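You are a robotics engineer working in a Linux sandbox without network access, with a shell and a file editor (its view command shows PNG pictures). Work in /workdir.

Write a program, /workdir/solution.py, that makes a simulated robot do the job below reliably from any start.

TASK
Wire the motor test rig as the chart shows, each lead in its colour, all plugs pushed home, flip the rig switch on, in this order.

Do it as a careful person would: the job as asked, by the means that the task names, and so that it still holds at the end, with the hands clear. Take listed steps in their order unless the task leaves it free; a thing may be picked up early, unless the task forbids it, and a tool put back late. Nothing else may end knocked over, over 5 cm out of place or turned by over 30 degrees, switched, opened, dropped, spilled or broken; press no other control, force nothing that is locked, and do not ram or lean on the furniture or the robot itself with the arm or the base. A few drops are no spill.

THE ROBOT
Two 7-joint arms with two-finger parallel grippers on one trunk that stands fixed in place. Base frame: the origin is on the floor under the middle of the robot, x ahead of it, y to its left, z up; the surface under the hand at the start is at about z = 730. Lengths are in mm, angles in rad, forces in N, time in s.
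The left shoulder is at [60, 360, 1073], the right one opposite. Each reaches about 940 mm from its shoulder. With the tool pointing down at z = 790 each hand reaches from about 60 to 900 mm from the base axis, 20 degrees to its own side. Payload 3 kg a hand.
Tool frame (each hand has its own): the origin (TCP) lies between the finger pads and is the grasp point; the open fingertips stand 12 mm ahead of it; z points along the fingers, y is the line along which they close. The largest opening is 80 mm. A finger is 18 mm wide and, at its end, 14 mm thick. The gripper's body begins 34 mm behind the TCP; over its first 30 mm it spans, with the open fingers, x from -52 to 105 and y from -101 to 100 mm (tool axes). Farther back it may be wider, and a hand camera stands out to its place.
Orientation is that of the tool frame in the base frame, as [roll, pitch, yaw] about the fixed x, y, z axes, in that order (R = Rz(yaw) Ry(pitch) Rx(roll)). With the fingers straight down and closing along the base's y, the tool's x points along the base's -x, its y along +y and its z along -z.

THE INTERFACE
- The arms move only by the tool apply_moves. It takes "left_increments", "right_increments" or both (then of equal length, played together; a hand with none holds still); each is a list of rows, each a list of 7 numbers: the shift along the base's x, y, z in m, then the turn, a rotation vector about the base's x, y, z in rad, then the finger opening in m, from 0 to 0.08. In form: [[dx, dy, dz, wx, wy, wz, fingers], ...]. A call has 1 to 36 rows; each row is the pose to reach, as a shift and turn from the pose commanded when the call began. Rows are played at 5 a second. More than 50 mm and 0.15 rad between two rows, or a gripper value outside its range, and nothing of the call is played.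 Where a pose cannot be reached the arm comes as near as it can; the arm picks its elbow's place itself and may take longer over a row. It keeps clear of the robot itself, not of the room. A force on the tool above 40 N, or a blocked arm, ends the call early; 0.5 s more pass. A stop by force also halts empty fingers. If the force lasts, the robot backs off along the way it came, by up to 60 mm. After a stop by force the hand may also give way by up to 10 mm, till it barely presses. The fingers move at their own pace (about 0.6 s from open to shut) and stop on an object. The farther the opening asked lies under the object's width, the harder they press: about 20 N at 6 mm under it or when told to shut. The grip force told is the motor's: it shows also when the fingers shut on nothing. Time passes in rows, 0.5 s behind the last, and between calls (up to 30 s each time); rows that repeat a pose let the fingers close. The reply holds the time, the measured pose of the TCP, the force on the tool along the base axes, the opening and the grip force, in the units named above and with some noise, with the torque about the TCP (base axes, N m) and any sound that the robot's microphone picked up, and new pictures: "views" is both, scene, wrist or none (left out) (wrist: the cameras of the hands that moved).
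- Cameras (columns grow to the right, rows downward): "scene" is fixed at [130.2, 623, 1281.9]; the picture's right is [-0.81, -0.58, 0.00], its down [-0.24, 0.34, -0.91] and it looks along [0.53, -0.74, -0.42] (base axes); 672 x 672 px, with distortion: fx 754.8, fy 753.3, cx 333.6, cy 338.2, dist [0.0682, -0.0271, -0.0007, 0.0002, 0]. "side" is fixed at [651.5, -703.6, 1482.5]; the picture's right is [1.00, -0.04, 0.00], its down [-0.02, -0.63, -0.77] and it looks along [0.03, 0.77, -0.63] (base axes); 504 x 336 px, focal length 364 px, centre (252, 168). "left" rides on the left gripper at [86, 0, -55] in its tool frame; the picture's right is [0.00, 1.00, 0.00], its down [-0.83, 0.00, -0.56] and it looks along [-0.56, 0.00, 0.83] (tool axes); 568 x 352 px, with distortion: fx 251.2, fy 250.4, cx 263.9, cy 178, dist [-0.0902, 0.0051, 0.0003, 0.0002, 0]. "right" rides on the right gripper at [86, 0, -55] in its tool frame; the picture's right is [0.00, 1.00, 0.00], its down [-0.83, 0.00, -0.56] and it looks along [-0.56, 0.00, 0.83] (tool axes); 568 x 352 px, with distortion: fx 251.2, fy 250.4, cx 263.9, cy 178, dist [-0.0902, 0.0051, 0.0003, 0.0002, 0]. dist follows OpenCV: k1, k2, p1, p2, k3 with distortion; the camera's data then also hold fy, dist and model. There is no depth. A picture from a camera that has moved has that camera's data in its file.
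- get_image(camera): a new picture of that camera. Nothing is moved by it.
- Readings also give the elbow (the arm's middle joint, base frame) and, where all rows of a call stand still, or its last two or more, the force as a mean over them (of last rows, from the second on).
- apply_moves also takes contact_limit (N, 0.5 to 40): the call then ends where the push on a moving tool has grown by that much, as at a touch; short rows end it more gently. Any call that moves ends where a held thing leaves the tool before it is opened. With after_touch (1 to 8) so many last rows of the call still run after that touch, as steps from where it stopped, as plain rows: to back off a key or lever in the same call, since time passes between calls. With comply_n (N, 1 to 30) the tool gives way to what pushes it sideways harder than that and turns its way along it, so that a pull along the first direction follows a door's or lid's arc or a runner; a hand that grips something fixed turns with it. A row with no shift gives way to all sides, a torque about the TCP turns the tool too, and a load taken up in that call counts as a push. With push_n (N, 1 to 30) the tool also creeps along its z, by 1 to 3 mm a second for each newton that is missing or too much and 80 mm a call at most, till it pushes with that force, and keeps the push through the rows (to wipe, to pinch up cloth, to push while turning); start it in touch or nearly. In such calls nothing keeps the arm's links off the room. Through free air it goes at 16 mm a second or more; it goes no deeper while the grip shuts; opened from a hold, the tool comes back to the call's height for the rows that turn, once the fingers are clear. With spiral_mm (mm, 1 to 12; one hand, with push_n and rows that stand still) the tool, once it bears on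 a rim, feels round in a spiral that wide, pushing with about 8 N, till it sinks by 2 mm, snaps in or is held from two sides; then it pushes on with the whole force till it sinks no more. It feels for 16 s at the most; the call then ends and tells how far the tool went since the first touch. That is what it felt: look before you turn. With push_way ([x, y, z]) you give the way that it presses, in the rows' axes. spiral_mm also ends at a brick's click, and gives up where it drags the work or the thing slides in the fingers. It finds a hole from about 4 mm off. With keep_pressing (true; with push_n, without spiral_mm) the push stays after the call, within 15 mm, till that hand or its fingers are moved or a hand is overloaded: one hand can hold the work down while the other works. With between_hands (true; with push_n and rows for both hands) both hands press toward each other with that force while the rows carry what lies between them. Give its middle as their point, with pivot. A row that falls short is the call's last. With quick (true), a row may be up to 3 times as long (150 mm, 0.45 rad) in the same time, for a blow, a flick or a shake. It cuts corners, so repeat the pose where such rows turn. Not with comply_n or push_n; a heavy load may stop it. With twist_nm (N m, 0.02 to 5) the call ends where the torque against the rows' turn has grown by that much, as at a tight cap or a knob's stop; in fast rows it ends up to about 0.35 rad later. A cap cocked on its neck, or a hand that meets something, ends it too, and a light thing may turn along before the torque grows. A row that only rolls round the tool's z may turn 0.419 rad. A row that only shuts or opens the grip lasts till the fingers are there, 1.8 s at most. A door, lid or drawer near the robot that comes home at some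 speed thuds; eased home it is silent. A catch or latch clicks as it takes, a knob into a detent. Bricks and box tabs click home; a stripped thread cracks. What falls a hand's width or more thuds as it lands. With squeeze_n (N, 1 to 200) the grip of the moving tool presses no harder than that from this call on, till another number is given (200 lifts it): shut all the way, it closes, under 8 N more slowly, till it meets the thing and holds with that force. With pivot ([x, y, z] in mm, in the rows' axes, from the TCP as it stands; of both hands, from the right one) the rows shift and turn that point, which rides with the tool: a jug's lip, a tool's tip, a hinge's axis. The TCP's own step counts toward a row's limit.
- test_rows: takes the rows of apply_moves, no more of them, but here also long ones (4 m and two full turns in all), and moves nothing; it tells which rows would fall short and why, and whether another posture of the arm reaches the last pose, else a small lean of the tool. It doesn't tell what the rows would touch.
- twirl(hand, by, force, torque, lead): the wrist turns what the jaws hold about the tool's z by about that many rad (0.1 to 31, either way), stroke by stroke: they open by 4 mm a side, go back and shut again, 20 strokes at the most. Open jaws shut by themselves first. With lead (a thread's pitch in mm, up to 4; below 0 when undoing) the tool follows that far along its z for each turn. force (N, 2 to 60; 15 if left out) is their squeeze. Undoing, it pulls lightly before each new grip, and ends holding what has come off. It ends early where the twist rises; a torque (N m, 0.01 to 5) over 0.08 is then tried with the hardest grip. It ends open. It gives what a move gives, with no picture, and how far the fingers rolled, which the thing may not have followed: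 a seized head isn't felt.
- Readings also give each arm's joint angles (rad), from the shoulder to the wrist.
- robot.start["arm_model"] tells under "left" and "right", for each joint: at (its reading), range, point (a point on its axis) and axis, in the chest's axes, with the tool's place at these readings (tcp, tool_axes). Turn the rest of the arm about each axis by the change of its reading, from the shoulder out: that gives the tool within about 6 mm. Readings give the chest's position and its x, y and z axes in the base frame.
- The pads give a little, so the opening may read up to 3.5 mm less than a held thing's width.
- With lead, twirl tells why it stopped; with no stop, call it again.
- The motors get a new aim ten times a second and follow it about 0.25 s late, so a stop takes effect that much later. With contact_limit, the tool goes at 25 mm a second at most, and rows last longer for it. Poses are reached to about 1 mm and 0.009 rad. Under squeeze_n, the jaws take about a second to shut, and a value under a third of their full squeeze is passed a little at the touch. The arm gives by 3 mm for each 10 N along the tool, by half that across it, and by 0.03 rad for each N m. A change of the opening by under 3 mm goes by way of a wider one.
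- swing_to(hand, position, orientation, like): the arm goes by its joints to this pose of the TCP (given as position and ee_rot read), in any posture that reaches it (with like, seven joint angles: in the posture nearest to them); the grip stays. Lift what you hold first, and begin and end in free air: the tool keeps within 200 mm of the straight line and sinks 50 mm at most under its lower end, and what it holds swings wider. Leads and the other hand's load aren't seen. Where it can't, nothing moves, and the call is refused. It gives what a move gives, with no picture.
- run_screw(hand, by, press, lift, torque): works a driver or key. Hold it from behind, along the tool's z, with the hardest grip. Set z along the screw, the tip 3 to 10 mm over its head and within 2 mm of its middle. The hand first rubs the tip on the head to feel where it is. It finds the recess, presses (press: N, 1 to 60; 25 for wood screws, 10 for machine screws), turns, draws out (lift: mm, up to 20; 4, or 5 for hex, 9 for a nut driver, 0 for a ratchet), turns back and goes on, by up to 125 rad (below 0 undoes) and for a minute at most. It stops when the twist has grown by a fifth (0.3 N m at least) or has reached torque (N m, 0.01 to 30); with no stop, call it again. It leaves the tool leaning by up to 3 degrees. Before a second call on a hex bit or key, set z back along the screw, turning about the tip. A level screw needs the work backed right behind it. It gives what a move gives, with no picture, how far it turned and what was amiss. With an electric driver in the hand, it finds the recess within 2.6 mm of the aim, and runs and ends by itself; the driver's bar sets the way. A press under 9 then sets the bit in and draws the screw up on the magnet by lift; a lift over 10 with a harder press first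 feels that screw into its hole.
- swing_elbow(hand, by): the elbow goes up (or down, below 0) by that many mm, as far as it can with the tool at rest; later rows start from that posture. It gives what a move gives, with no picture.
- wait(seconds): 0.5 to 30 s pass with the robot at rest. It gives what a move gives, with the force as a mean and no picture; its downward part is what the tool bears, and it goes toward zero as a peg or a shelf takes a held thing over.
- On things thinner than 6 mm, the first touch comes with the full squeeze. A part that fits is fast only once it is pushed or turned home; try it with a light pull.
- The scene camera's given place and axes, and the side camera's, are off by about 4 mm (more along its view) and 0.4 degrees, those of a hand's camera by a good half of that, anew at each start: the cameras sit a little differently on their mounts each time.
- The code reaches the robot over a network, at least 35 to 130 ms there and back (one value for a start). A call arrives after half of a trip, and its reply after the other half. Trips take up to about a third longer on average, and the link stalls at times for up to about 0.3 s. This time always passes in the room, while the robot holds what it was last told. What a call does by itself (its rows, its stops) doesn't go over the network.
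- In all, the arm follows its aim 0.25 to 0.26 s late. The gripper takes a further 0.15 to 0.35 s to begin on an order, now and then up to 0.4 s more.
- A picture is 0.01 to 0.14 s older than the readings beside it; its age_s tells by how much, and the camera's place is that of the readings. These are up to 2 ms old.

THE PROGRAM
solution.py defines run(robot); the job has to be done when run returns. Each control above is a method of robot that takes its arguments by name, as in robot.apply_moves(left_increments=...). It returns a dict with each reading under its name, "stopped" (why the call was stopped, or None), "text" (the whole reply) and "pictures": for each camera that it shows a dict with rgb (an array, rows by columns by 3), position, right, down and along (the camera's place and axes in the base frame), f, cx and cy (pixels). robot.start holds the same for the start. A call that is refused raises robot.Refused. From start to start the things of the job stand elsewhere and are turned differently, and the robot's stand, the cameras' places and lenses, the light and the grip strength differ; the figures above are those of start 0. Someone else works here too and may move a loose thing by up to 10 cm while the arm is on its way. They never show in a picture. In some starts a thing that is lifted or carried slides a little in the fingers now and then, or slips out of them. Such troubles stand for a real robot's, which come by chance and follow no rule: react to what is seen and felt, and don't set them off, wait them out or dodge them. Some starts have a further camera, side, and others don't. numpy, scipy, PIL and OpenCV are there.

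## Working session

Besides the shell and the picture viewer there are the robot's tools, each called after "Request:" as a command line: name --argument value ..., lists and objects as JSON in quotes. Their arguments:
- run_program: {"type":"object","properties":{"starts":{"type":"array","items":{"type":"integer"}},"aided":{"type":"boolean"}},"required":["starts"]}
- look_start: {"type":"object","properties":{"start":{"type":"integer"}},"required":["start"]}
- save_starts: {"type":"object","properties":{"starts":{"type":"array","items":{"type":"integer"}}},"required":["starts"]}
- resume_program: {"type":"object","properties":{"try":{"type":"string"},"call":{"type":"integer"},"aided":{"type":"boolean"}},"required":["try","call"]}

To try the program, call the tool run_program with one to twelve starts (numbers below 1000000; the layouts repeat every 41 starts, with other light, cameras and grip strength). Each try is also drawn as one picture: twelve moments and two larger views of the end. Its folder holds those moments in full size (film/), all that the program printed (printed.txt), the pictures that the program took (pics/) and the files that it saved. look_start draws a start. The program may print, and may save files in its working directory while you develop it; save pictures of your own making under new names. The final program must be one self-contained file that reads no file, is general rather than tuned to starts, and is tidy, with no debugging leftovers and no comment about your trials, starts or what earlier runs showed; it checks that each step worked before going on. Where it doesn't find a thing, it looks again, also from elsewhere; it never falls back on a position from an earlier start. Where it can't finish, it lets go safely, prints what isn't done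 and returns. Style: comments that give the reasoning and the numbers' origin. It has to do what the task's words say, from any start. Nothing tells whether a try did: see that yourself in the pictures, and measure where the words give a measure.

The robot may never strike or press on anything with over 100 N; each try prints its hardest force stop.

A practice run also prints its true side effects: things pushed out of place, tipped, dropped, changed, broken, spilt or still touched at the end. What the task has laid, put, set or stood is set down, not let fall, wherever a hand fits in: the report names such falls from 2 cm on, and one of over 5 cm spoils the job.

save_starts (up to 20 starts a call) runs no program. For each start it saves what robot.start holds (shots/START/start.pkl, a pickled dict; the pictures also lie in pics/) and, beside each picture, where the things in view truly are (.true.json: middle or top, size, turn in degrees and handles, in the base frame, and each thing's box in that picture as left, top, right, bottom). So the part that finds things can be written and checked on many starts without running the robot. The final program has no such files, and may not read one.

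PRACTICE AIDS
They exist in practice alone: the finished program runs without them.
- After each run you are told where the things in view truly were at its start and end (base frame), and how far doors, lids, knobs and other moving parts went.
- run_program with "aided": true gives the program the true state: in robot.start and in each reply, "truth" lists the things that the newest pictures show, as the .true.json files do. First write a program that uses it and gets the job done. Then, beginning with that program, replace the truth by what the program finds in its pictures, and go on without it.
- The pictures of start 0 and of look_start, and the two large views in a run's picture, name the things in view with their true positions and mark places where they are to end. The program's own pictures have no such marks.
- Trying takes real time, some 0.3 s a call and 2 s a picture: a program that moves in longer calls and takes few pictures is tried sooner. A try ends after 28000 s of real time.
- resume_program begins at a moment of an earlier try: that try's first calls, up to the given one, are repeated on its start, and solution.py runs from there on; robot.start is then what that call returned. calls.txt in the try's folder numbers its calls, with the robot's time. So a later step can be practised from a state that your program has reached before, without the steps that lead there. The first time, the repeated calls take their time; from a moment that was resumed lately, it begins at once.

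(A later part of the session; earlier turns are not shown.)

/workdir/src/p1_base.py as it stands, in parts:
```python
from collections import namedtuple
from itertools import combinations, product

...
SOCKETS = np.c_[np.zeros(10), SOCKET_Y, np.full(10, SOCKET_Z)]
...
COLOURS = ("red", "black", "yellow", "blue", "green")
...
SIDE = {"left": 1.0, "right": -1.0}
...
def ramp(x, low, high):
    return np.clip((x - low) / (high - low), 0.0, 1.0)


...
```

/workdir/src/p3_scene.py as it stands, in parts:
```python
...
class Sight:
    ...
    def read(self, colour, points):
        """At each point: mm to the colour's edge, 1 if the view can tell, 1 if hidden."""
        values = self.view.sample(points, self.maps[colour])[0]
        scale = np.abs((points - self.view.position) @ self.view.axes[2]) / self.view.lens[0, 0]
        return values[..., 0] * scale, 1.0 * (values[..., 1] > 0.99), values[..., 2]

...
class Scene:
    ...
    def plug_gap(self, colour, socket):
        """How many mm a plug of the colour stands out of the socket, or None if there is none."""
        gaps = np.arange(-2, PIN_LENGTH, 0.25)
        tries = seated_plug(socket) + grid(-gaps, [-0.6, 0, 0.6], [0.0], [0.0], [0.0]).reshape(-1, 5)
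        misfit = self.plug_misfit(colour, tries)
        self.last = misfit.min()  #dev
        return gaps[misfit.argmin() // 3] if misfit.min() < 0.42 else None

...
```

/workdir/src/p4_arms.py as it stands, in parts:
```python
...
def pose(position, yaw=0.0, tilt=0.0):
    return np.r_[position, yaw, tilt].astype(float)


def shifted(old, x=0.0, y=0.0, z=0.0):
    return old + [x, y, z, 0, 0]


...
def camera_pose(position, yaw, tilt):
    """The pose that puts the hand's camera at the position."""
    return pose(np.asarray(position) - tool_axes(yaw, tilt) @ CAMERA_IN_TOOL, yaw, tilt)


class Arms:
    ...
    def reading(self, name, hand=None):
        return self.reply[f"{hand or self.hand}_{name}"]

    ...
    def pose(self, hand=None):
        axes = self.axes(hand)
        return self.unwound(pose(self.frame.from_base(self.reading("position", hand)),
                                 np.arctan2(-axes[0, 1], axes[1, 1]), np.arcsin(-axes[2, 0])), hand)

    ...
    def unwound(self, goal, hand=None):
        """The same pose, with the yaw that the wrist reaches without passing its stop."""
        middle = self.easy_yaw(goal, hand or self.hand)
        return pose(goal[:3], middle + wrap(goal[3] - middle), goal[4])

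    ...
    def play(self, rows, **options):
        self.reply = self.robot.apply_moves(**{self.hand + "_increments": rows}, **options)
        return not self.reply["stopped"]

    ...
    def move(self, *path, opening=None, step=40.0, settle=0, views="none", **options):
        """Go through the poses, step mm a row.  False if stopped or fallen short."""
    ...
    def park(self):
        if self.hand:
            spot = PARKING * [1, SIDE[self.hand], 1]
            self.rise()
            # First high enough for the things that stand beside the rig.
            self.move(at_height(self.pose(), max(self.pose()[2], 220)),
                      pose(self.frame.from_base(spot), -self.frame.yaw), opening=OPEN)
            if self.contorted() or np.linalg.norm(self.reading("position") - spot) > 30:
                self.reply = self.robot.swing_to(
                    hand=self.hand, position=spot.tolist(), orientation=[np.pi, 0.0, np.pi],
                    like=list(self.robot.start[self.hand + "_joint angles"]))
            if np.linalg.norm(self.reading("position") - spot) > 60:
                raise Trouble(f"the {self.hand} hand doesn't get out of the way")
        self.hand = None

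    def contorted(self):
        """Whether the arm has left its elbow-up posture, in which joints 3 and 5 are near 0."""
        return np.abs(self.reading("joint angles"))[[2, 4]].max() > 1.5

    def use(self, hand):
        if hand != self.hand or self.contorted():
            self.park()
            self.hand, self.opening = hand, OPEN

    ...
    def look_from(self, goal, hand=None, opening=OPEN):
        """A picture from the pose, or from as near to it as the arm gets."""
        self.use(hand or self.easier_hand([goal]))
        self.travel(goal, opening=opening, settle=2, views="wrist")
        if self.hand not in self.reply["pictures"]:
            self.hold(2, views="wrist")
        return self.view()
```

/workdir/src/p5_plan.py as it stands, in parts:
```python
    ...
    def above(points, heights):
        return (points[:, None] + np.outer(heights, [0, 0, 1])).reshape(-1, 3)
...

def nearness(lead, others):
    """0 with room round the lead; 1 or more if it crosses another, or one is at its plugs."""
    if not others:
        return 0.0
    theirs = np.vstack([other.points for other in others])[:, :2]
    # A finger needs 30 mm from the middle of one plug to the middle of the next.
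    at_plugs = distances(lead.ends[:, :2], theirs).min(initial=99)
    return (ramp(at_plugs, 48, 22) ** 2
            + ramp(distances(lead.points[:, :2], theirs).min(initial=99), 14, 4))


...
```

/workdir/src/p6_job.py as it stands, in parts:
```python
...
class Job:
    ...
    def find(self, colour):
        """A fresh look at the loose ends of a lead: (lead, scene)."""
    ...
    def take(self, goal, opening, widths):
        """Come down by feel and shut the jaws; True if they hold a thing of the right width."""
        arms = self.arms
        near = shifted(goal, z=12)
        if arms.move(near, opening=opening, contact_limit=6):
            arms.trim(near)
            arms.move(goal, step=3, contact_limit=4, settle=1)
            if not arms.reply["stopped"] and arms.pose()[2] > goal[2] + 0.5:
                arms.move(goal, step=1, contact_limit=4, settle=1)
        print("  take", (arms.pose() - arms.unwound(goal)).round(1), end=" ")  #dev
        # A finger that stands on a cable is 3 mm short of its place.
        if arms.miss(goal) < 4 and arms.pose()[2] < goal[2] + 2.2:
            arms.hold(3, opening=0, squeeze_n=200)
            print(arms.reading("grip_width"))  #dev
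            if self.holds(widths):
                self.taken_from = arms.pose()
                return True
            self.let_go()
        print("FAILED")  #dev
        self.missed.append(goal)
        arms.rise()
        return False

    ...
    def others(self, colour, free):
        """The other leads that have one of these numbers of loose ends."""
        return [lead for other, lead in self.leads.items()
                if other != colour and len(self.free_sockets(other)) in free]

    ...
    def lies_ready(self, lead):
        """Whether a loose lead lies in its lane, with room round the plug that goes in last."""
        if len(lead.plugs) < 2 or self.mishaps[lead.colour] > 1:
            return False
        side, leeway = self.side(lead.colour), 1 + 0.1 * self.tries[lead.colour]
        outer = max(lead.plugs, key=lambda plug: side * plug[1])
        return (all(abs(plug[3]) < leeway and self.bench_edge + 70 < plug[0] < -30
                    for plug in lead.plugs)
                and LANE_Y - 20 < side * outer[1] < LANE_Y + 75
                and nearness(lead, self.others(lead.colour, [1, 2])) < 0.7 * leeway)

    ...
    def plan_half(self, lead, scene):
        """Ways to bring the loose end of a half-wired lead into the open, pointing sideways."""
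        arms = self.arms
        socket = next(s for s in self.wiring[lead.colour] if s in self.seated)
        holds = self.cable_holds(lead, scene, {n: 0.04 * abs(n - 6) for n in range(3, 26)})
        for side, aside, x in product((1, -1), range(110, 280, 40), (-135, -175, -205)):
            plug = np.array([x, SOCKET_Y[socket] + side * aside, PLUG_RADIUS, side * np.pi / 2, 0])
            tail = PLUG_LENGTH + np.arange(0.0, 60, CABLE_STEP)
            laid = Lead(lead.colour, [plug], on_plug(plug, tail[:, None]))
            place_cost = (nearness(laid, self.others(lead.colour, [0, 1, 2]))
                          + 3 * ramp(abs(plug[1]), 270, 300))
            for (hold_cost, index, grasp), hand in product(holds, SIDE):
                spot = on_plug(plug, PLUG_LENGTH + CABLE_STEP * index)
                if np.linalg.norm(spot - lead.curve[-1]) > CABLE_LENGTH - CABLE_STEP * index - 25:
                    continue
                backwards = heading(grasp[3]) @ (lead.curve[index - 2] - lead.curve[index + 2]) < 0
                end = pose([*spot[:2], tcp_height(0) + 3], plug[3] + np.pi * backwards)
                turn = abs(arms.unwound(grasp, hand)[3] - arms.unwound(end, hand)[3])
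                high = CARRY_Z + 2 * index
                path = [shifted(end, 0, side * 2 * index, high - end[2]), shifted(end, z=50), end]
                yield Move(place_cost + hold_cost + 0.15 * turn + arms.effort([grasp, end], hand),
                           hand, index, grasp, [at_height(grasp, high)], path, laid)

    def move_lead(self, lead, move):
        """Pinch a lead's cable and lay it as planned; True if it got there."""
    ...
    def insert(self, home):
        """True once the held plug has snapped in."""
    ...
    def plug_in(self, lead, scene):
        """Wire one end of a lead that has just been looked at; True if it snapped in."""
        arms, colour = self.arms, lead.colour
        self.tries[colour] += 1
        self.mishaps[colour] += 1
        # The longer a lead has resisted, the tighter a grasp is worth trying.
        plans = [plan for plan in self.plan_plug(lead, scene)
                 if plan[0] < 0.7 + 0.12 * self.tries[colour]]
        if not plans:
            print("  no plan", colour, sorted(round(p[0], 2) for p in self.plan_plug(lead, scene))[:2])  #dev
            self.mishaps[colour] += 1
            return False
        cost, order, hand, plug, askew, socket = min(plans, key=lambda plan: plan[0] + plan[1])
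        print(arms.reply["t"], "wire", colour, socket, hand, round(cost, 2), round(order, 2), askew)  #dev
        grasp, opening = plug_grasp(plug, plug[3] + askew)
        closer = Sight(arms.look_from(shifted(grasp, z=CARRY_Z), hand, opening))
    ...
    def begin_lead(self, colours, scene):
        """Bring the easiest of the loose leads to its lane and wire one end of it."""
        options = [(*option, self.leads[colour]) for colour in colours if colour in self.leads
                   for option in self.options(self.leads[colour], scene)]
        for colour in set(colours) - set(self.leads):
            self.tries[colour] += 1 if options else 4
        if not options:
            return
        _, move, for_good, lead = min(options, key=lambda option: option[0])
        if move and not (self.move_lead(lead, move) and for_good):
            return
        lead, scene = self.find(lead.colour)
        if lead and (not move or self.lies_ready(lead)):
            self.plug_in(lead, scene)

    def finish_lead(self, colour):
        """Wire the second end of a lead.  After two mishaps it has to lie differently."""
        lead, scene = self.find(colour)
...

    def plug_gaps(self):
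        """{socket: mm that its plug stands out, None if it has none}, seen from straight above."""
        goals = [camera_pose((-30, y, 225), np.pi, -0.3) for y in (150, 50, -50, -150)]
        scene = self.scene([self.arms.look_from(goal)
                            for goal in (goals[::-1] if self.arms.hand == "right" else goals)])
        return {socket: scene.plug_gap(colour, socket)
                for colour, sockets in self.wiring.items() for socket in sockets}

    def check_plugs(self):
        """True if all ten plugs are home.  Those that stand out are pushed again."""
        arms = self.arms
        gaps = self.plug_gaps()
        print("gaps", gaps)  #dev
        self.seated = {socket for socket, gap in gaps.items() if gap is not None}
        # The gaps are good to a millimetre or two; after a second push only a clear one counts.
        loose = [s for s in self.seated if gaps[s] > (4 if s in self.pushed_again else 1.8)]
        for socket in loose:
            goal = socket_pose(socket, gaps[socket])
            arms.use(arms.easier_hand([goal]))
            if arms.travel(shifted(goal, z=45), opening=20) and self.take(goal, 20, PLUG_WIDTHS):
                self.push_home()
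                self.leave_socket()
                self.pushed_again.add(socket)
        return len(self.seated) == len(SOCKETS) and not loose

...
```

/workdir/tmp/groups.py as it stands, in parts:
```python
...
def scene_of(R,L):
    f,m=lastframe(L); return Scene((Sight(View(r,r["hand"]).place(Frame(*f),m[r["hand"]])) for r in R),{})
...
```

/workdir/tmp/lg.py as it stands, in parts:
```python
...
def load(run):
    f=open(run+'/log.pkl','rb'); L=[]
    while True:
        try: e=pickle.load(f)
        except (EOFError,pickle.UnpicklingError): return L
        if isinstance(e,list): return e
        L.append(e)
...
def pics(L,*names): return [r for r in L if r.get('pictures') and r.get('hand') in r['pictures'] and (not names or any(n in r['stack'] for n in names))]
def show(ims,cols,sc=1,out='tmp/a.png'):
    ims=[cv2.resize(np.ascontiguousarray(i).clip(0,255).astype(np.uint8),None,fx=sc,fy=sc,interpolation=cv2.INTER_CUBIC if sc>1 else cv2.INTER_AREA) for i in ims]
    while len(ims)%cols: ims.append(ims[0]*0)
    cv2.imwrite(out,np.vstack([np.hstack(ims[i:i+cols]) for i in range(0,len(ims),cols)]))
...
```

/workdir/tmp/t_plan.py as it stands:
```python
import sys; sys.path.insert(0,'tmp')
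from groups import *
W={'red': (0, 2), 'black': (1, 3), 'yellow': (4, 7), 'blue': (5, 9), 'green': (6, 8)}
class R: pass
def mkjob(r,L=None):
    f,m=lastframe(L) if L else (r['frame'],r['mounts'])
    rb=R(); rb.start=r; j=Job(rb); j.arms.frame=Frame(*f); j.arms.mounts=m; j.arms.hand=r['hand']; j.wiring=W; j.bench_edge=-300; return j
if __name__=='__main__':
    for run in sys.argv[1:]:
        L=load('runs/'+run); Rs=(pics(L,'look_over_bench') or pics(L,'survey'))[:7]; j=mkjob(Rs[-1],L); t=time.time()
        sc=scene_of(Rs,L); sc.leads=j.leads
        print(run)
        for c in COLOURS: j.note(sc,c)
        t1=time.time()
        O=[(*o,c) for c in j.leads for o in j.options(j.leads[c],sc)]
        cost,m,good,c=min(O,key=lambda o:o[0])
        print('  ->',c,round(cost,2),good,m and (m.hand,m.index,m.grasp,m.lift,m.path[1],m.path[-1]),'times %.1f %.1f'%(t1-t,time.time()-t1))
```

View /workdir/tmp/a.png

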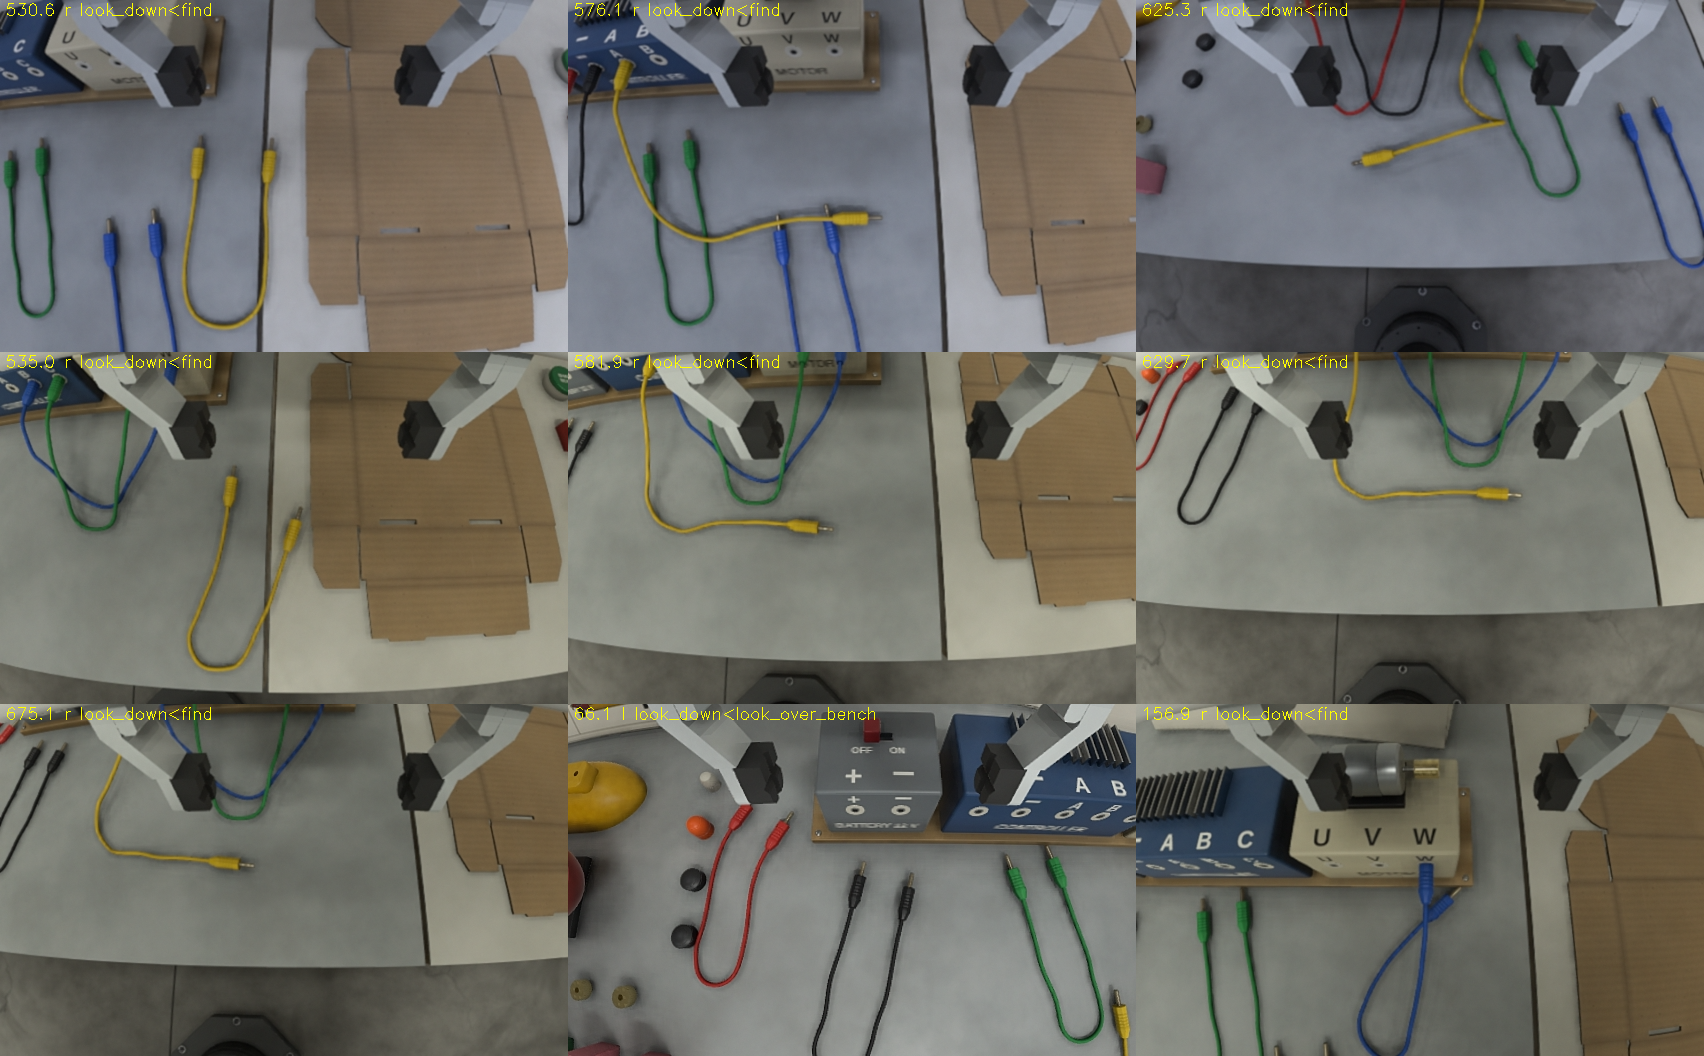

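```bash
cd /workdir && cat > tmp/second.py <<'EOF'
import sys,re,glob
rows=[]
for f in sorted(sum((glob.glob(f'runs/{b}_start*/dev.txt') for b in sys.argv[1:]),[])):
    L=open(f).read().split('\n'); last=None
    for i,l in enumerate(L):
        m=re.match(r'  note (\w+) (\(.*\))',l)
        if m: last=(m[1],eval(m[2]))
        m=re.match(r'[\d.]+ wire (\w+) (\d)',l)
        if m and len(last[1][1])==2 and any(x.startswith('  in') for x in L[i:i+6]):
            nxt=next((k for k in range(i+1,len(L)) if L[k].startswith('  note '+m[1]+' (')),None)
            if nxt is None: continue
            p=eval(L[nxt].split(' ',4)[4])[1]; P=sorted(last[1][1],key=lambda q:-abs(q[1]))
            w=L[nxt+1].split()
            rows.append((m[1],m[2],f.split('/')[1],[round(v) for v in P[0][:2]],[round(v) for v in P[1][:2]],'->',p and p[0],' '.join(w[5:]) if w[1]=='wire' else ' '.join(w)[:30]))
for r in sorted(rows): print(*r)
EOF
python tmp/second.py 013; grep -h "^  in" runs/013_*/dev.txt | awk '{print $NF}' | sort -n | uniq -c | tr '\n' ' '; grep -h gaps runs/013_*/dev.txt | sed 's/np.float64//g; s/[()]//g'
```

```text
black 3 013_start12 [-123, 290] [-128, 223] -> [-143.1, 241.6, 6.2, 1.4] 0.47 0.0 0
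black 3 013_start13 [-123, 286] [-128, 211] -> [-145.2, 242.2, 5.5, 1.4] 0.38 0.0 -0.15
black 3 013_start16 [-124, 301] [-130, 232] -> [-147.8, 241.4, 5.8, 1.4] 0.37 0.0 0.15
black 3 013_start20 [-126, 299] [-129, 237] -> [-147.8, 238.9, 5.5, 1.5] 0.32 0.0 0
black 3 013_start22 [-87, 294] [-85, 228] -> [-124.8, 232.3, 5.5, 1.2] 0.43 0.0 -0.45
black 3 013_start27 [-129, 309] [-121, 243] -> [-152.6, 240.9, 5.5, 1.5] 0.34 0.0 0
black 3 013_start31 [-122, 288] [-128, 221] -> [-142.8, 240.2, 5.5, 1.3] 0.38 0.0 0.15
black 3 013_start38 [-126, 284] [-126, 218] -> [-142.2, 240.4, 5.5, 1.4] 0.37 0.0 0.15
blue 5 013_start13 [-112, -260] [-156, -190] -> [-143.6, -194.9, 5.6, -1.4] 0.49 0.0 0.45
blue 5 013_start16 [-90, -261] [-154, -178] -> [-121.8, -200.6, 6.0, -1.4] 0.24 0.0 0
blue 5 013_start20 [-130, -302] [-130, -217] -> [-157.5, -217.8, 6.3, -1.5] 0.33 0.0 0.15
blue 5 013_start22 [-107, -280] [-114, -210] -> [-142.6, -211.9, 6.2, -1.4] 0.32 0.0 0
blue 5 013_start27 [-113, -251] [-104, -205] -> [-132.5, -198.2, 5.8, -1.3] 0.33 0.0 0
blue 5 013_start31 [-160, -319] [-111, -242] -> [-174.8, -201.0, 7.0, -1.6] 0.35 0.0 0.15
blue 5 013_start38 [-89, -256] [-169, -173] -> [-129.7, -192.2, 7.2, -1.3] 0.4 0.0 -0.3
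blue 9 013_start12 [-66, -235] [-37, -199] -> [-24.4, -200.9, 6.0, -0.8] no plan blue [np.float64(inf),
green 6 013_start12 [-128, -299] [-126, -213] -> [-138.2, -264.1, 5.8, -1.4] 0.21 0.0 0
green 6 013_start13 [-125, -284] [-126, -216] -> [-143.2, -243.4, 5.8, -1.2] 0.24 0.0 0
green 6 013_start16 [-106, -315] [-109, -238] -> [-132.3, -246.2, 6.2, -1.4] 0.24 0.0 -0.15
green 6 013_start20 [-124, -281] [-126, -215] -> [-135.6, -254.1, 6.8, -1.4] 0.26 0.0 0
green 6 013_start22 [-122, -283] [-133, -207] -> [-153.8, -218.2, 6.2, -1.0] 0.31 0.0 0
green 6 013_start27 [-128, -287] [-123, -224] -> [-140.1, -251.1, 5.5, -1.4] 0.3 0.0 0.15
green 6 013_start31 [-130, -284] [-122, -243] -> [-143.6, -245.9, 6.2, -1.4] 0.24 0.0 0
green 6 013_start38 [-74, -277] [-68, -222] -> [-110.8, -244.7, 5.5, -0.7] 0.33 0.0 0
red 2 013_start12 [-123, 270] [-137, 203] -> [-119.4, 260.6, 5.7, 1.4] 0.28 0.0 0
red 2 013_start13 [-117, 289] [-138, 211] -> [-129.3, 271.6, 6.0, 1.3] 0.25 0.0 0
red 2 013_start16 [-137, 309] [-127, 240] -> [-150.2, 273.5, 6.0, 1.4] 0.31 0.0 0
red 2 013_start20 [-121, 274] [-136, 204] -> [-130.7, 256.4, 5.5, 1.2] 0.24 0.0 0
red 2 013_start22 [-72, 292] [-75, 212] -> [-106.0, 248.3, 5.5, 0.9] 0.29 0.0 0.15
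red 2 013_start27 [-99, 240] [-111, 196] -> [-95.0, 236.4, 5.5, 1.0] 0.31 0.0 -0.15
red 2 013_start31 [-143, 301] [-112, 234] -> [-141.2, 284.0, 6.2, 1.4] 0.31 0.0 0
red 2 013_start38 [-144, 313] [-112, 274] -> [-152.0, 253.5, 6.2, 1.5] 0.35 0.0 0
yellow 4 013_start12 [-155, -308] [-111, -244] -> [-178.2, -157.5, 5.5, -1.7] no plan yellow [np.float64(1.3
yellow 4 013_start13 [-126, -284] [-133, -214] -> [-183.4, -188.9, 7.0, -1.5] 0.38 0.0 0
yellow 4 013_start16 [-145, -319] [-90, -278] -> [-172.1, -138.5, 6.2, -1.6] 0.57 0.0 0.15
yellow 4 013_start20 [-119, -272] [-138, -208] -> [-159.2, -168.2, 6.0, -1.5] 0.4 0.0 0.3
yellow 4 013_start22 [-110, -286] [-110, -215] -> [-154.4, -177.6, 6.2, -1.4] 0.49 0.0 -0.3
yellow 4 013_start27 [-133, -308] [-130, -220] -> [-174.2, -164.0, 6.8, -1.6] 0.35 0.0 0
yellow 4 013_start31 [-124, -278] [-135, -211] -> [-161.5, -170.2, 6.2, -1.5] 0.41 0.0 0.15
yellow 4 013_start38 [-82, -289] [-79, -220] -> [-140.2, -207.0, 8.8, -1.5] no plan yellow [np.float64(1.3
      1 0.03       1 0.07       4 0.12       2 0.14       7 0.15      13 0.16      17 0.17      15 0.18      11 0.19       4 0.2       3 0.21       1 0.25       1 0.49 gaps {0: 0.25, 2: 0.25, 1: 2.25, 3: 0.75, 4: -0.25, 7: -0.5, 5: 1.0, 9: -1.0, 6: -0.25, 8: 0.0}
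gaps {0: 0.25, 2: 0.0, 1: 2.5, 3: 1.25, 4: -0.25, 7: -0.5, 5: 1.0, 9: 1.75, 6: -0.25, 8: -0.25}
gaps {0: -0.5, 2: -0.5, 1: 1.0, 3: 0.25, 4: -0.5, 7: -1.0, 5: 0.5, 9: 0.75, 6: -0.5, 8: -0.25}
gaps {0: -1.0, 2: -1.0, 1: 0.5, 3: 0.25, 4: -1.25, 7: -1.75, 5: 0.75, 9: 0.75, 6: -1.0, 8: -1.0}
gaps {0: 0.0, 2: 0.0, 1: 1.0, 3: 0.75, 4: -0.25, 7: -0.75, 5: 1.25, 9: -1.0, 6: -0.25, 8: 0.0}
gaps {0: 0.0, 2: 0.25, 1: 1.5, 3: 0.25, 4: 0.0, 7: -0.25, 5: 0.75, 9: 1.0, 6: 0.0, 8: 0.5}
gaps {0: 0.5, 2: 0.25, 1: 1.75, 3: 0.0, 4: 0.25, 7: 0.0, 5: 0.25, 9: 1.5, 6: 0.25, 8: 0.75}
gaps {0: 0.0, 2: -0.25, 1: 1.25, 3: 0.25, 4: -0.5, 7: -1.25, 5: 1.0, 9: 0.5, 6: -0.5, 8: -0.5}
gaps {0: -0.75, 2: -0.75, 1: 0.75, 3: -0.25, 4: -1.0, 7: -1.25, 5: 0.75, 9: 0.5, 6: -0.75, 8: -0.5}
```

```bash
cd /workdir && cat > tmp/jumps.py <<'EOF'
import sys,glob; sys.path.insert(0,'tmp')
from lg import *
for run in sorted(sum((glob.glob(f'runs/{b}_start*') for b in sys.argv[1:]),[])):
    try: L=load(run)
    except FileNotFoundError: continue
    last={}; touched={}
    for r in L:
        if any(s in r['stack'] for s in ('take','present','insert','put_back','leave_socket')) or ('move_lead' in r['stack'] and 'look_from' not in r['stack']): last={}
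        for x in r.get('truth',[]) if r.get('pictures') else []:
            if 'lead' in x['name']:
                c=np.array(x['centre'])
                if x['name'] in last and np.linalg.norm(c-last[x['name']][0])>8: print(run,last[x['name']][1],r['t'],x['name'],last[x['name']][0],c,[s for s in r['stack'] if s not in('play','move','travel','hold','look_from','run','call','<listcomp>')][:2])
                last[x['name']]=(c,r['t'])
EOF
python tmp/jumps.py 013 012 011 2>&1 | cut -c1-200
```

```text
runs/011_start25 1955.2 1957.5 green test lead [ 655. -227.  818.] [ 646. -224.  817.] ['look_down', 'find']
runs/011_start25 1957.5 1959.9 green test lead [ 646. -224.  817.] [ 650. -215.  828.] ['look_down', 'find']
runs/011_start25 1959.9 1969.5 green test lead [ 650. -215.  828.] [ 626. -199.  817.] ['plug_in', 'wire']
runs/011_start25 2578.9 2580.5 blue test lead [611. -42. 838.] [577. -34. 752.] ['look_down', 'find']
runs/011_start25 2640.1 2641.7 blue test lead [609. -43. 839.] [598. -12. 766.] ['look_down', 'find']
runs/011_start25 3263.2 3264.8 blue test lead [612. -34. 839.] [608.   1. 762.] ['look_down', 'find']
```

```bash
cd /workdir && cat > tmp/t_gaps.py <<'EOF'
import sys,glob; sys.path.insert(0,'tmp')
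from t_plan import *
for run in sorted(sum((glob.glob(f'runs/{b}_start*') for b in sys.argv[1:]),[])):
    L=load(run); Rs=pics(L,'plug_gaps')[:4]
    if not Rs: continue
    sc=scene_of(Rs,L); out={}; wrong=[]
    for c in W:
        for k in range(10):
            g=sc.plug_gap(c,k)
            if k in W[c]: out[k]=f'{g}/{sc.last:.2f}'
            else: wrong.append(sc.last)
    print(run,*[out[k] for k in range(10)],'| wrong colour min %.2f'%min(wrong))
show([bgr(r) for r in Rs],2,1.4)
EOF
python tmp/t_gaps.py 013
```

```text
runs/013_start12 0.25/0.13 2.25/0.19 0.25/0.11 0.75/0.17 -0.25/0.12 1.0/0.14 -0.25/0.10 -0.5/0.15 0.0/0.13 -1.0/0.22 | wrong colour min 0.43
runs/013_start13 -0.5/0.13 1.0/0.17 -0.5/0.11 0.25/0.16 -0.5/0.12 0.5/0.13 -0.5/0.09 -1.0/0.12 -0.25/0.12 0.75/0.19 | wrong colour min 0.43
runs/013_start16 -1.0/0.13 0.5/0.20 -1.0/0.12 0.25/0.19 -1.25/0.12 0.75/0.13 -1.0/0.10 -1.75/0.15 -1.0/0.12 0.75/0.19 | wrong colour min 0.43
runs/013_start20 0.0/0.16 1.0/0.27 0.0/0.13 0.75/0.19 -0.25/0.14 1.25/0.18 -0.25/0.16 -0.75/0.18 0.0/0.17 -1.0/0.24 | wrong colour min 0.45
runs/013_start22 0.0/0.15 1.5/0.25 0.25/0.13 0.25/0.18 0.0/0.15 0.75/0.23 0.0/0.15 -0.25/0.15 0.5/0.18 1.0/0.25 | wrong colour min 0.44
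runs/013_start27 0.5/0.14 1.75/0.28 0.25/0.13 0.0/0.18 0.25/0.12 0.25/0.15 0.25/0.11 0.0/0.12 0.75/0.12 1.5/0.15 | wrong colour min 0.43
runs/013_start31 0.0/0.12 1.25/0.19 -0.25/0.11 0.25/0.18 -0.5/0.12 1.0/0.13 -0.5/0.10 -1.25/0.14 -0.5/0.11 0.5/0.15 | wrong colour min 0.43
runs/013_start38 -0.75/0.13 0.75/0.24 -0.75/0.12 -0.25/0.22 -1.0/0.11 0.75/0.13 -0.75/0.10 -1.25/0.14 -0.5/0.11 0.5/0.18 | wrong colour min 0.43
```

View /workdir/tmp/a.png

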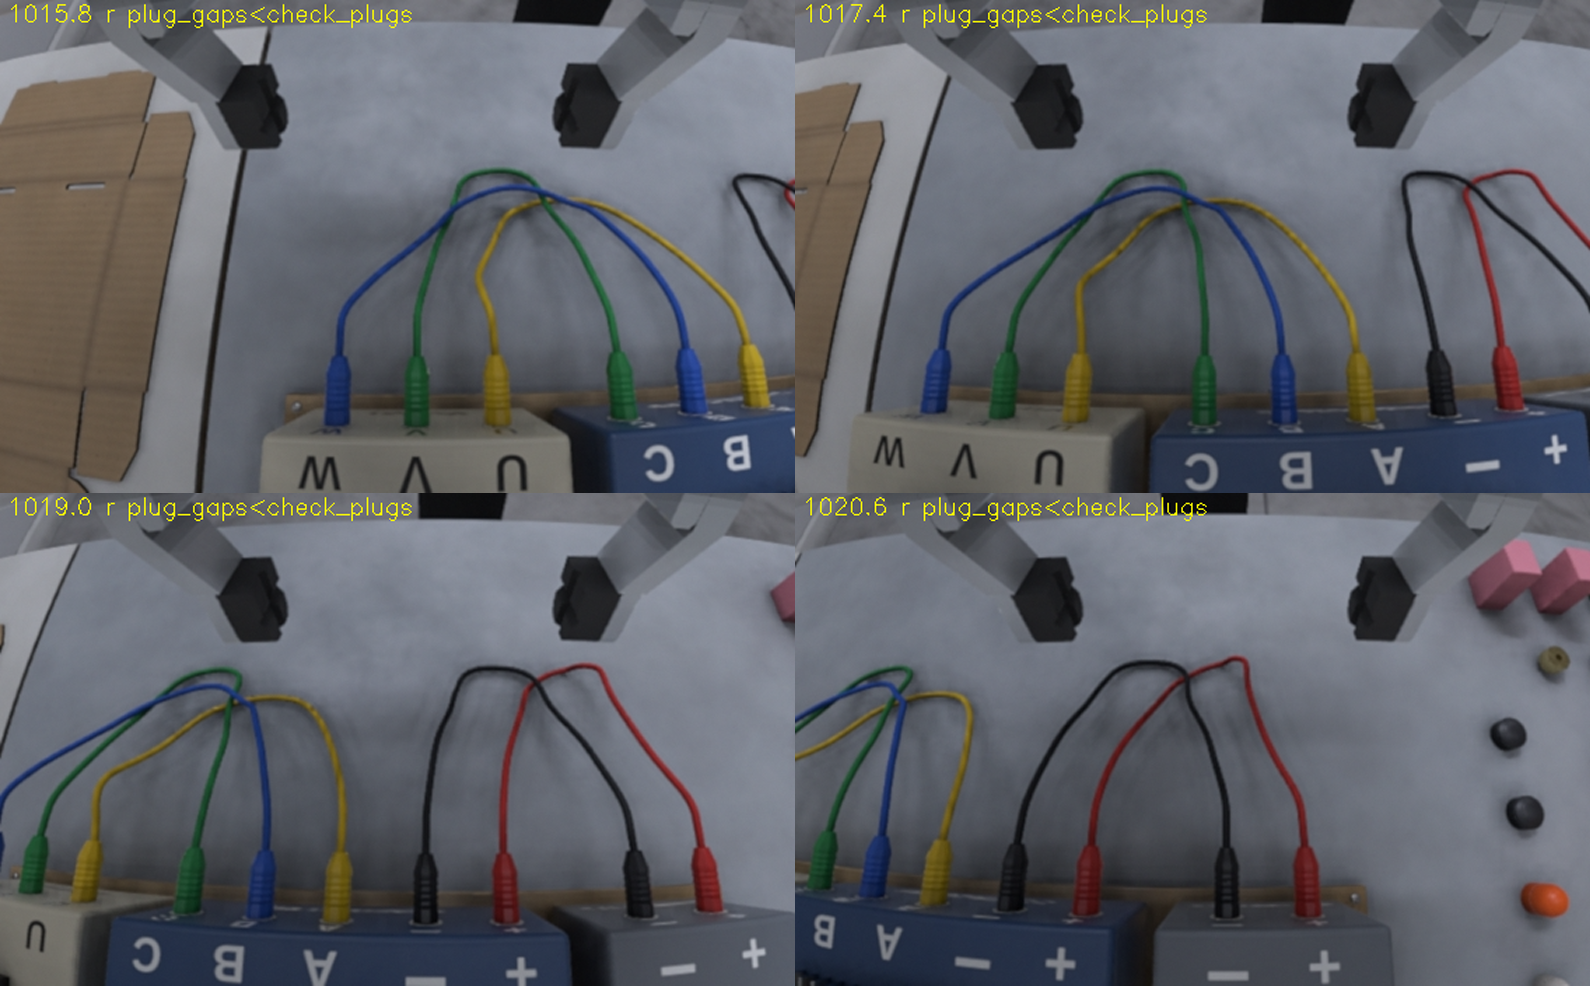

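```bash
cd /workdir && python - <<'EOF'
p='src/p6_job.py'; s=open(p).read()
def sub(a,b,new):
    global s
    i=s.index(a); j=s.index(b,i); s=s[:i]+new+s[j:]
def rep(a,b):
    global s
    assert a in s,a
    s=s.replace(a,b)
sub('            arms.move(goal, step=3, contact_limit=4, settle=1)','        print("  take"','''            # The last 3 mm at 5 mm/s, since the fingertips may graze the bench.
            arms.move(shifted(goal, z=3), step=3, contact_limit=4)
            for _ in range(2):
                if not arms.reply["stopped"] and arms.pose()[2] > goal[2] + 0.5:
                    arms.move(goal, step=1, contact_limit=4, settle=1)
''')
rep('self.bench_edge + 70 < plug[0] < -30','self.bench_edge + 70 < plug[0] < -55')
rep('if plan[0] < 0.7 + 0.12 * self.tries[colour]]','if plan[0] + plan[1] < 0.7 + 0.12 * self.tries[colour]]')
rep('''product((1, -1), range(110, 280, 40), (-135, -175, -205)):''','''product((1, -1), range(70, 280, 40), (-135, -175, -205, -235)):''')
rep('''            place_cost = (nearness(laid, self.others(lead.colour, [0, 1, 2]))
                          + 3 * ramp(abs(plug[1]), 270, 300))
''','''            # The plug lags behind the hand by up to 20 mm, so it needs more room than usual.
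            place_cost = (nearness(laid, self.others(lead.colour, [0, 1, 2]), spare=20)
                          + 3 * ramp(abs(plug[1]), 270, 300))
''')
rep('''        if move and not (self.move_lead(lead, move) and for_good):
            return
        lead, scene = self.find(lead.colour)
        if lead and (not move or self.lies_ready(lead)):
            self.plug_in(lead, scene)
''','''        if move and not (self.move_lead(lead, move) and for_good):
            return
        found, scene = self.find(lead.colour)
        if not found:
            self.tries[lead.colour] += 1
        elif not move or self.lies_ready(found):
            self.plug_in(found, scene)
''')
sub('    def plug_gaps(','    def check_plugs','''    def plug_gaps(self):
        """{socket: mm that its plug stands out, None if it has none}, seen from straight above."""
        arms = self.arms
        gaps = dict.fromkeys(range(len(SOCKETS)))
        for x, ys in ((-30, (150, 50, -50, -150)), (-45, (190, 100, 0, -100, -190))):
            ys = ys[::-1] if arms.hand == "right" else ys
            scene = self.scene([arms.look_from(camera_pose((x, y, 225), np.pi, -0.3)) for y in ys])
            gaps.update({socket: scene.plug_gap(colour, socket) for colour in COLOURS
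                         for socket in self.wiring[colour] if gaps[socket] is None})
            if all(gaps[socket] is not None for socket in self.seated):
                break
        return gaps

''')
rep('''        # The gaps are good to a millimetre or two; after a second push only a clear one counts.
        loose = [s for s in self.seated if gaps[s] > (4 if s in self.pushed_again else 1.8)]''','''        # The gaps are good to 2 mm, and a pin that hasn't snapped in stands out by 7 mm or more.
        loose = [s for s in self.seated if gaps[s] > (4 if s in self.pushed_again else 2.3)]''')
rep('print("gaps", gaps)','print("gaps", [g if g is None else float(g) for g in gaps.values()])')
open(p,'w').write(s)

p='src/p5_plan.py'; s=open(p).read()
rep('def nearness(lead, others):','def nearness(lead, others, spare=0.0):')
rep('ramp(at_plugs, 48, 22) ** 2','ramp(at_plugs - spare, 48, 22) ** 2')
open(p,'w').write(s)

p='src/p4_arms.py'; s=open(p).read()
rep('''                self.reply = self.robot.swing_to(
                    hand=self.hand, position=spot.tolist(), orientation=[np.pi, 0.0, np.pi],
                    like=list(self.robot.start[self.hand + "_joint angles"]))
''','''                with suppress(self.robot.Refused):
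                    self.reply = self.robot.swing_to(
                        hand=self.hand, position=spot.tolist(), orientation=[np.pi, 0.0, np.pi],
                        like=list(self.robot.start[self.hand + "_joint angles"]))
''')
open(p,'w').write(s)
p='src/p1_base.py'; s=open(p).read()
rep('from itertools import','from contextlib import suppress\nfrom itertools import')
open(p,'w').write(s)
EOF
cat > tmp/x_swing.py <<'EOF'
def _do(self):
    arms = self.arms
    for hand in SIDE:
        arms.hand = hand
        arms.park()
    for hand in SIDE:
        arms.use(hand)
        # drive the hand through the region under the shoulder to provoke a contorted posture
        for p in ((300, 360, 200), (200, 360, 200), (150, 330, 180), (260, 200, 200), (450, 200, 200)):
            goal = pose([p[0], p[1] * SIDE[hand], p[2]], 1.5)
            ok = arms.play(arms.rows(list(np.linspace(arms.pose(), arms.unwound(goal), 22)[1:]), 80))
            print(hand, p, ok, arms.pose().round(1), arms.reading("joint angles"), arms.contorted())
        real = arms.contorted
        arms.contorted = lambda: True
        arms.park()
        arms.contorted = real
        print("parked", arms.reading("position", hand), arms.reading("joint angles", hand), arms.reply["text"][-200:])
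Job.do = _do
EOF
python build.py dev tmp/x_swing.py; python - <<'EOF'
import sys,glob; sys.path.insert(0,'tmp')
from lg import *
for run in sorted(glob.glob('runs/013_start*')):
    L=load(run); print(run,[(r['t'],r['call']) for r in L if r['call']!='apply_moves'], 'max j3,j5', np.max([np.abs(r[r['hand']+'_joint angles'])[[2,4]] for r in L],axis=0), 'short:', [(r['t'],r['stack'][2:5]) for r in L if 'short' in r['text']][:4])
EOF
```

```text
1703 lines
runs/013_start12 [] max j3,j5 [1. 1.] short: [(55.8, ['travel', 'look_from', 'look_down']), (260.2, ['travel', 'look_from', 'look_down']), (446.7, ['travel', 'look_from', 'look_down']), (727.5, ['travel', 'look_from', 'look_down'])]
runs/013_start13 [] max j3,j5 [1.1 1.1] short: []
runs/013_start16 [] max j3,j5 [2.4 1.5] short: []
runs/013_start20 [] max j3,j5 [0.6 0.6] short: []
runs/013_start22 [] max j3,j5 [1.  0.9] short: []
runs/013_start27 [(907.9, 'swing_to')] max j3,j5 [2.6 1.8] short: []
runs/013_start31 [] max j3,j5 [0.5 0.8] short: []
runs/013_start38 [(340.5, 'swing_to'), (528.4, 'swing_to')] max j3,j5 [2.1 1.3] short: []
```

Request:
run_program --starts '[27]' --aided true

```text
start 27: the program ran to its end; ended at 44 s after 16 calls; force stops 0; side effects: none; picture: runs/014_start27/film.png
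truly, at the start (base frame, mm): red test lead middle [376.0, 275.0, 733.0]; red test plug middle [474.0, 271.0, 736.0], turned 74.0 degrees; red test plug middle [461.0, 226.0, 736.0], turned 74.0 degrees; black test lead middle [400.0, 121.0, 734.0]; black test plug middle [487.0, 174.0, 736.0], turned 109.0 degrees; black test plug middle [494.0, 133.0, 736.0], turned 112.0 degrees; green test lead middle [420.0, 67.0, 734.0]; green test plug middle [512.0, 82.0, 736.0], turned 83.0 degrees; green test plug middle [519.0, 37.0, 736.0], turned 83.0 degrees; yellow test lead middle [423.0, -30.0, 733.0]; yellow test plug middle [520.0, -19.0, 736.0], turned 83.0 degrees; yellow test plug middle [515.0, -65.0, 736.0], turned 83.0 degrees; blue test lead middle [370.0, -178.0, 733.0]; blue test plug middle [468.0, -174.0, 736.0], turned 79.0 degrees; blue test plug middle [459.0, -219.0, 736.0], turned 79.0 degrees; rig switch middle [620.0, 207.0, 813.0], slid to 0.0 (shut 0.0, open 10.0)
truly, at the end (base frame, mm): red test lead middle [376.0, 275.0, 733.0]; red test plug middle [474.0, 271.0, 736.0], turned 74.0 degrees; red test plug middle [461.0, 226.0, 736.0], turned 74.0 degrees; black test lead middle [400.0, 121.0, 734.0]; black test plug middle [487.0, 174.0, 736.0], turned 109.0 degrees; black test plug middle [494.0, 133.0, 736.0], turned 112.0 degrees; green test lead middle [420.0, 67.0, 734.0]; green test plug middle [512.0, 82.0, 736.0], turned 83.0 degrees; green test plug middle [519.0, 37.0, 736.0], turned 83.0 degrees; yellow test lead middle [423.0, -30.0, 733.0]; yellow test plug middle [520.0, -19.0, 736.0], turned 83.0 degrees; yellow test plug middle [515.0, -65.0, 736.0], turned 83.0 degrees; blue test lead middle [370.0, -178.0, 733.0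]; blue test plug middle [468.0, -174.0, 736.0], turned 79.0 degrees; blue test plug middle [459.0, -219.0, 736.0], turned 79.0 degrees; rig switch middle [620.0, 207.0, 813.0], slid to 0.0 (shut 0.0, open 10.0)
truly, parts that move: rig switch slides from 0 (shut) to 10 (open) mm: 0 at the start, 0 to 0 on the way, 0 at the end
chest axes: [[1.0, 0.0001, 0.0001], [-0.0001, 1.0, 0.0], [-0.0001, 0.0, 1.0]]
Not done: no plug is home in battery +, battery -, controller +, controller -, A, B, C, U, V, W; the rig isn't switched on.
```

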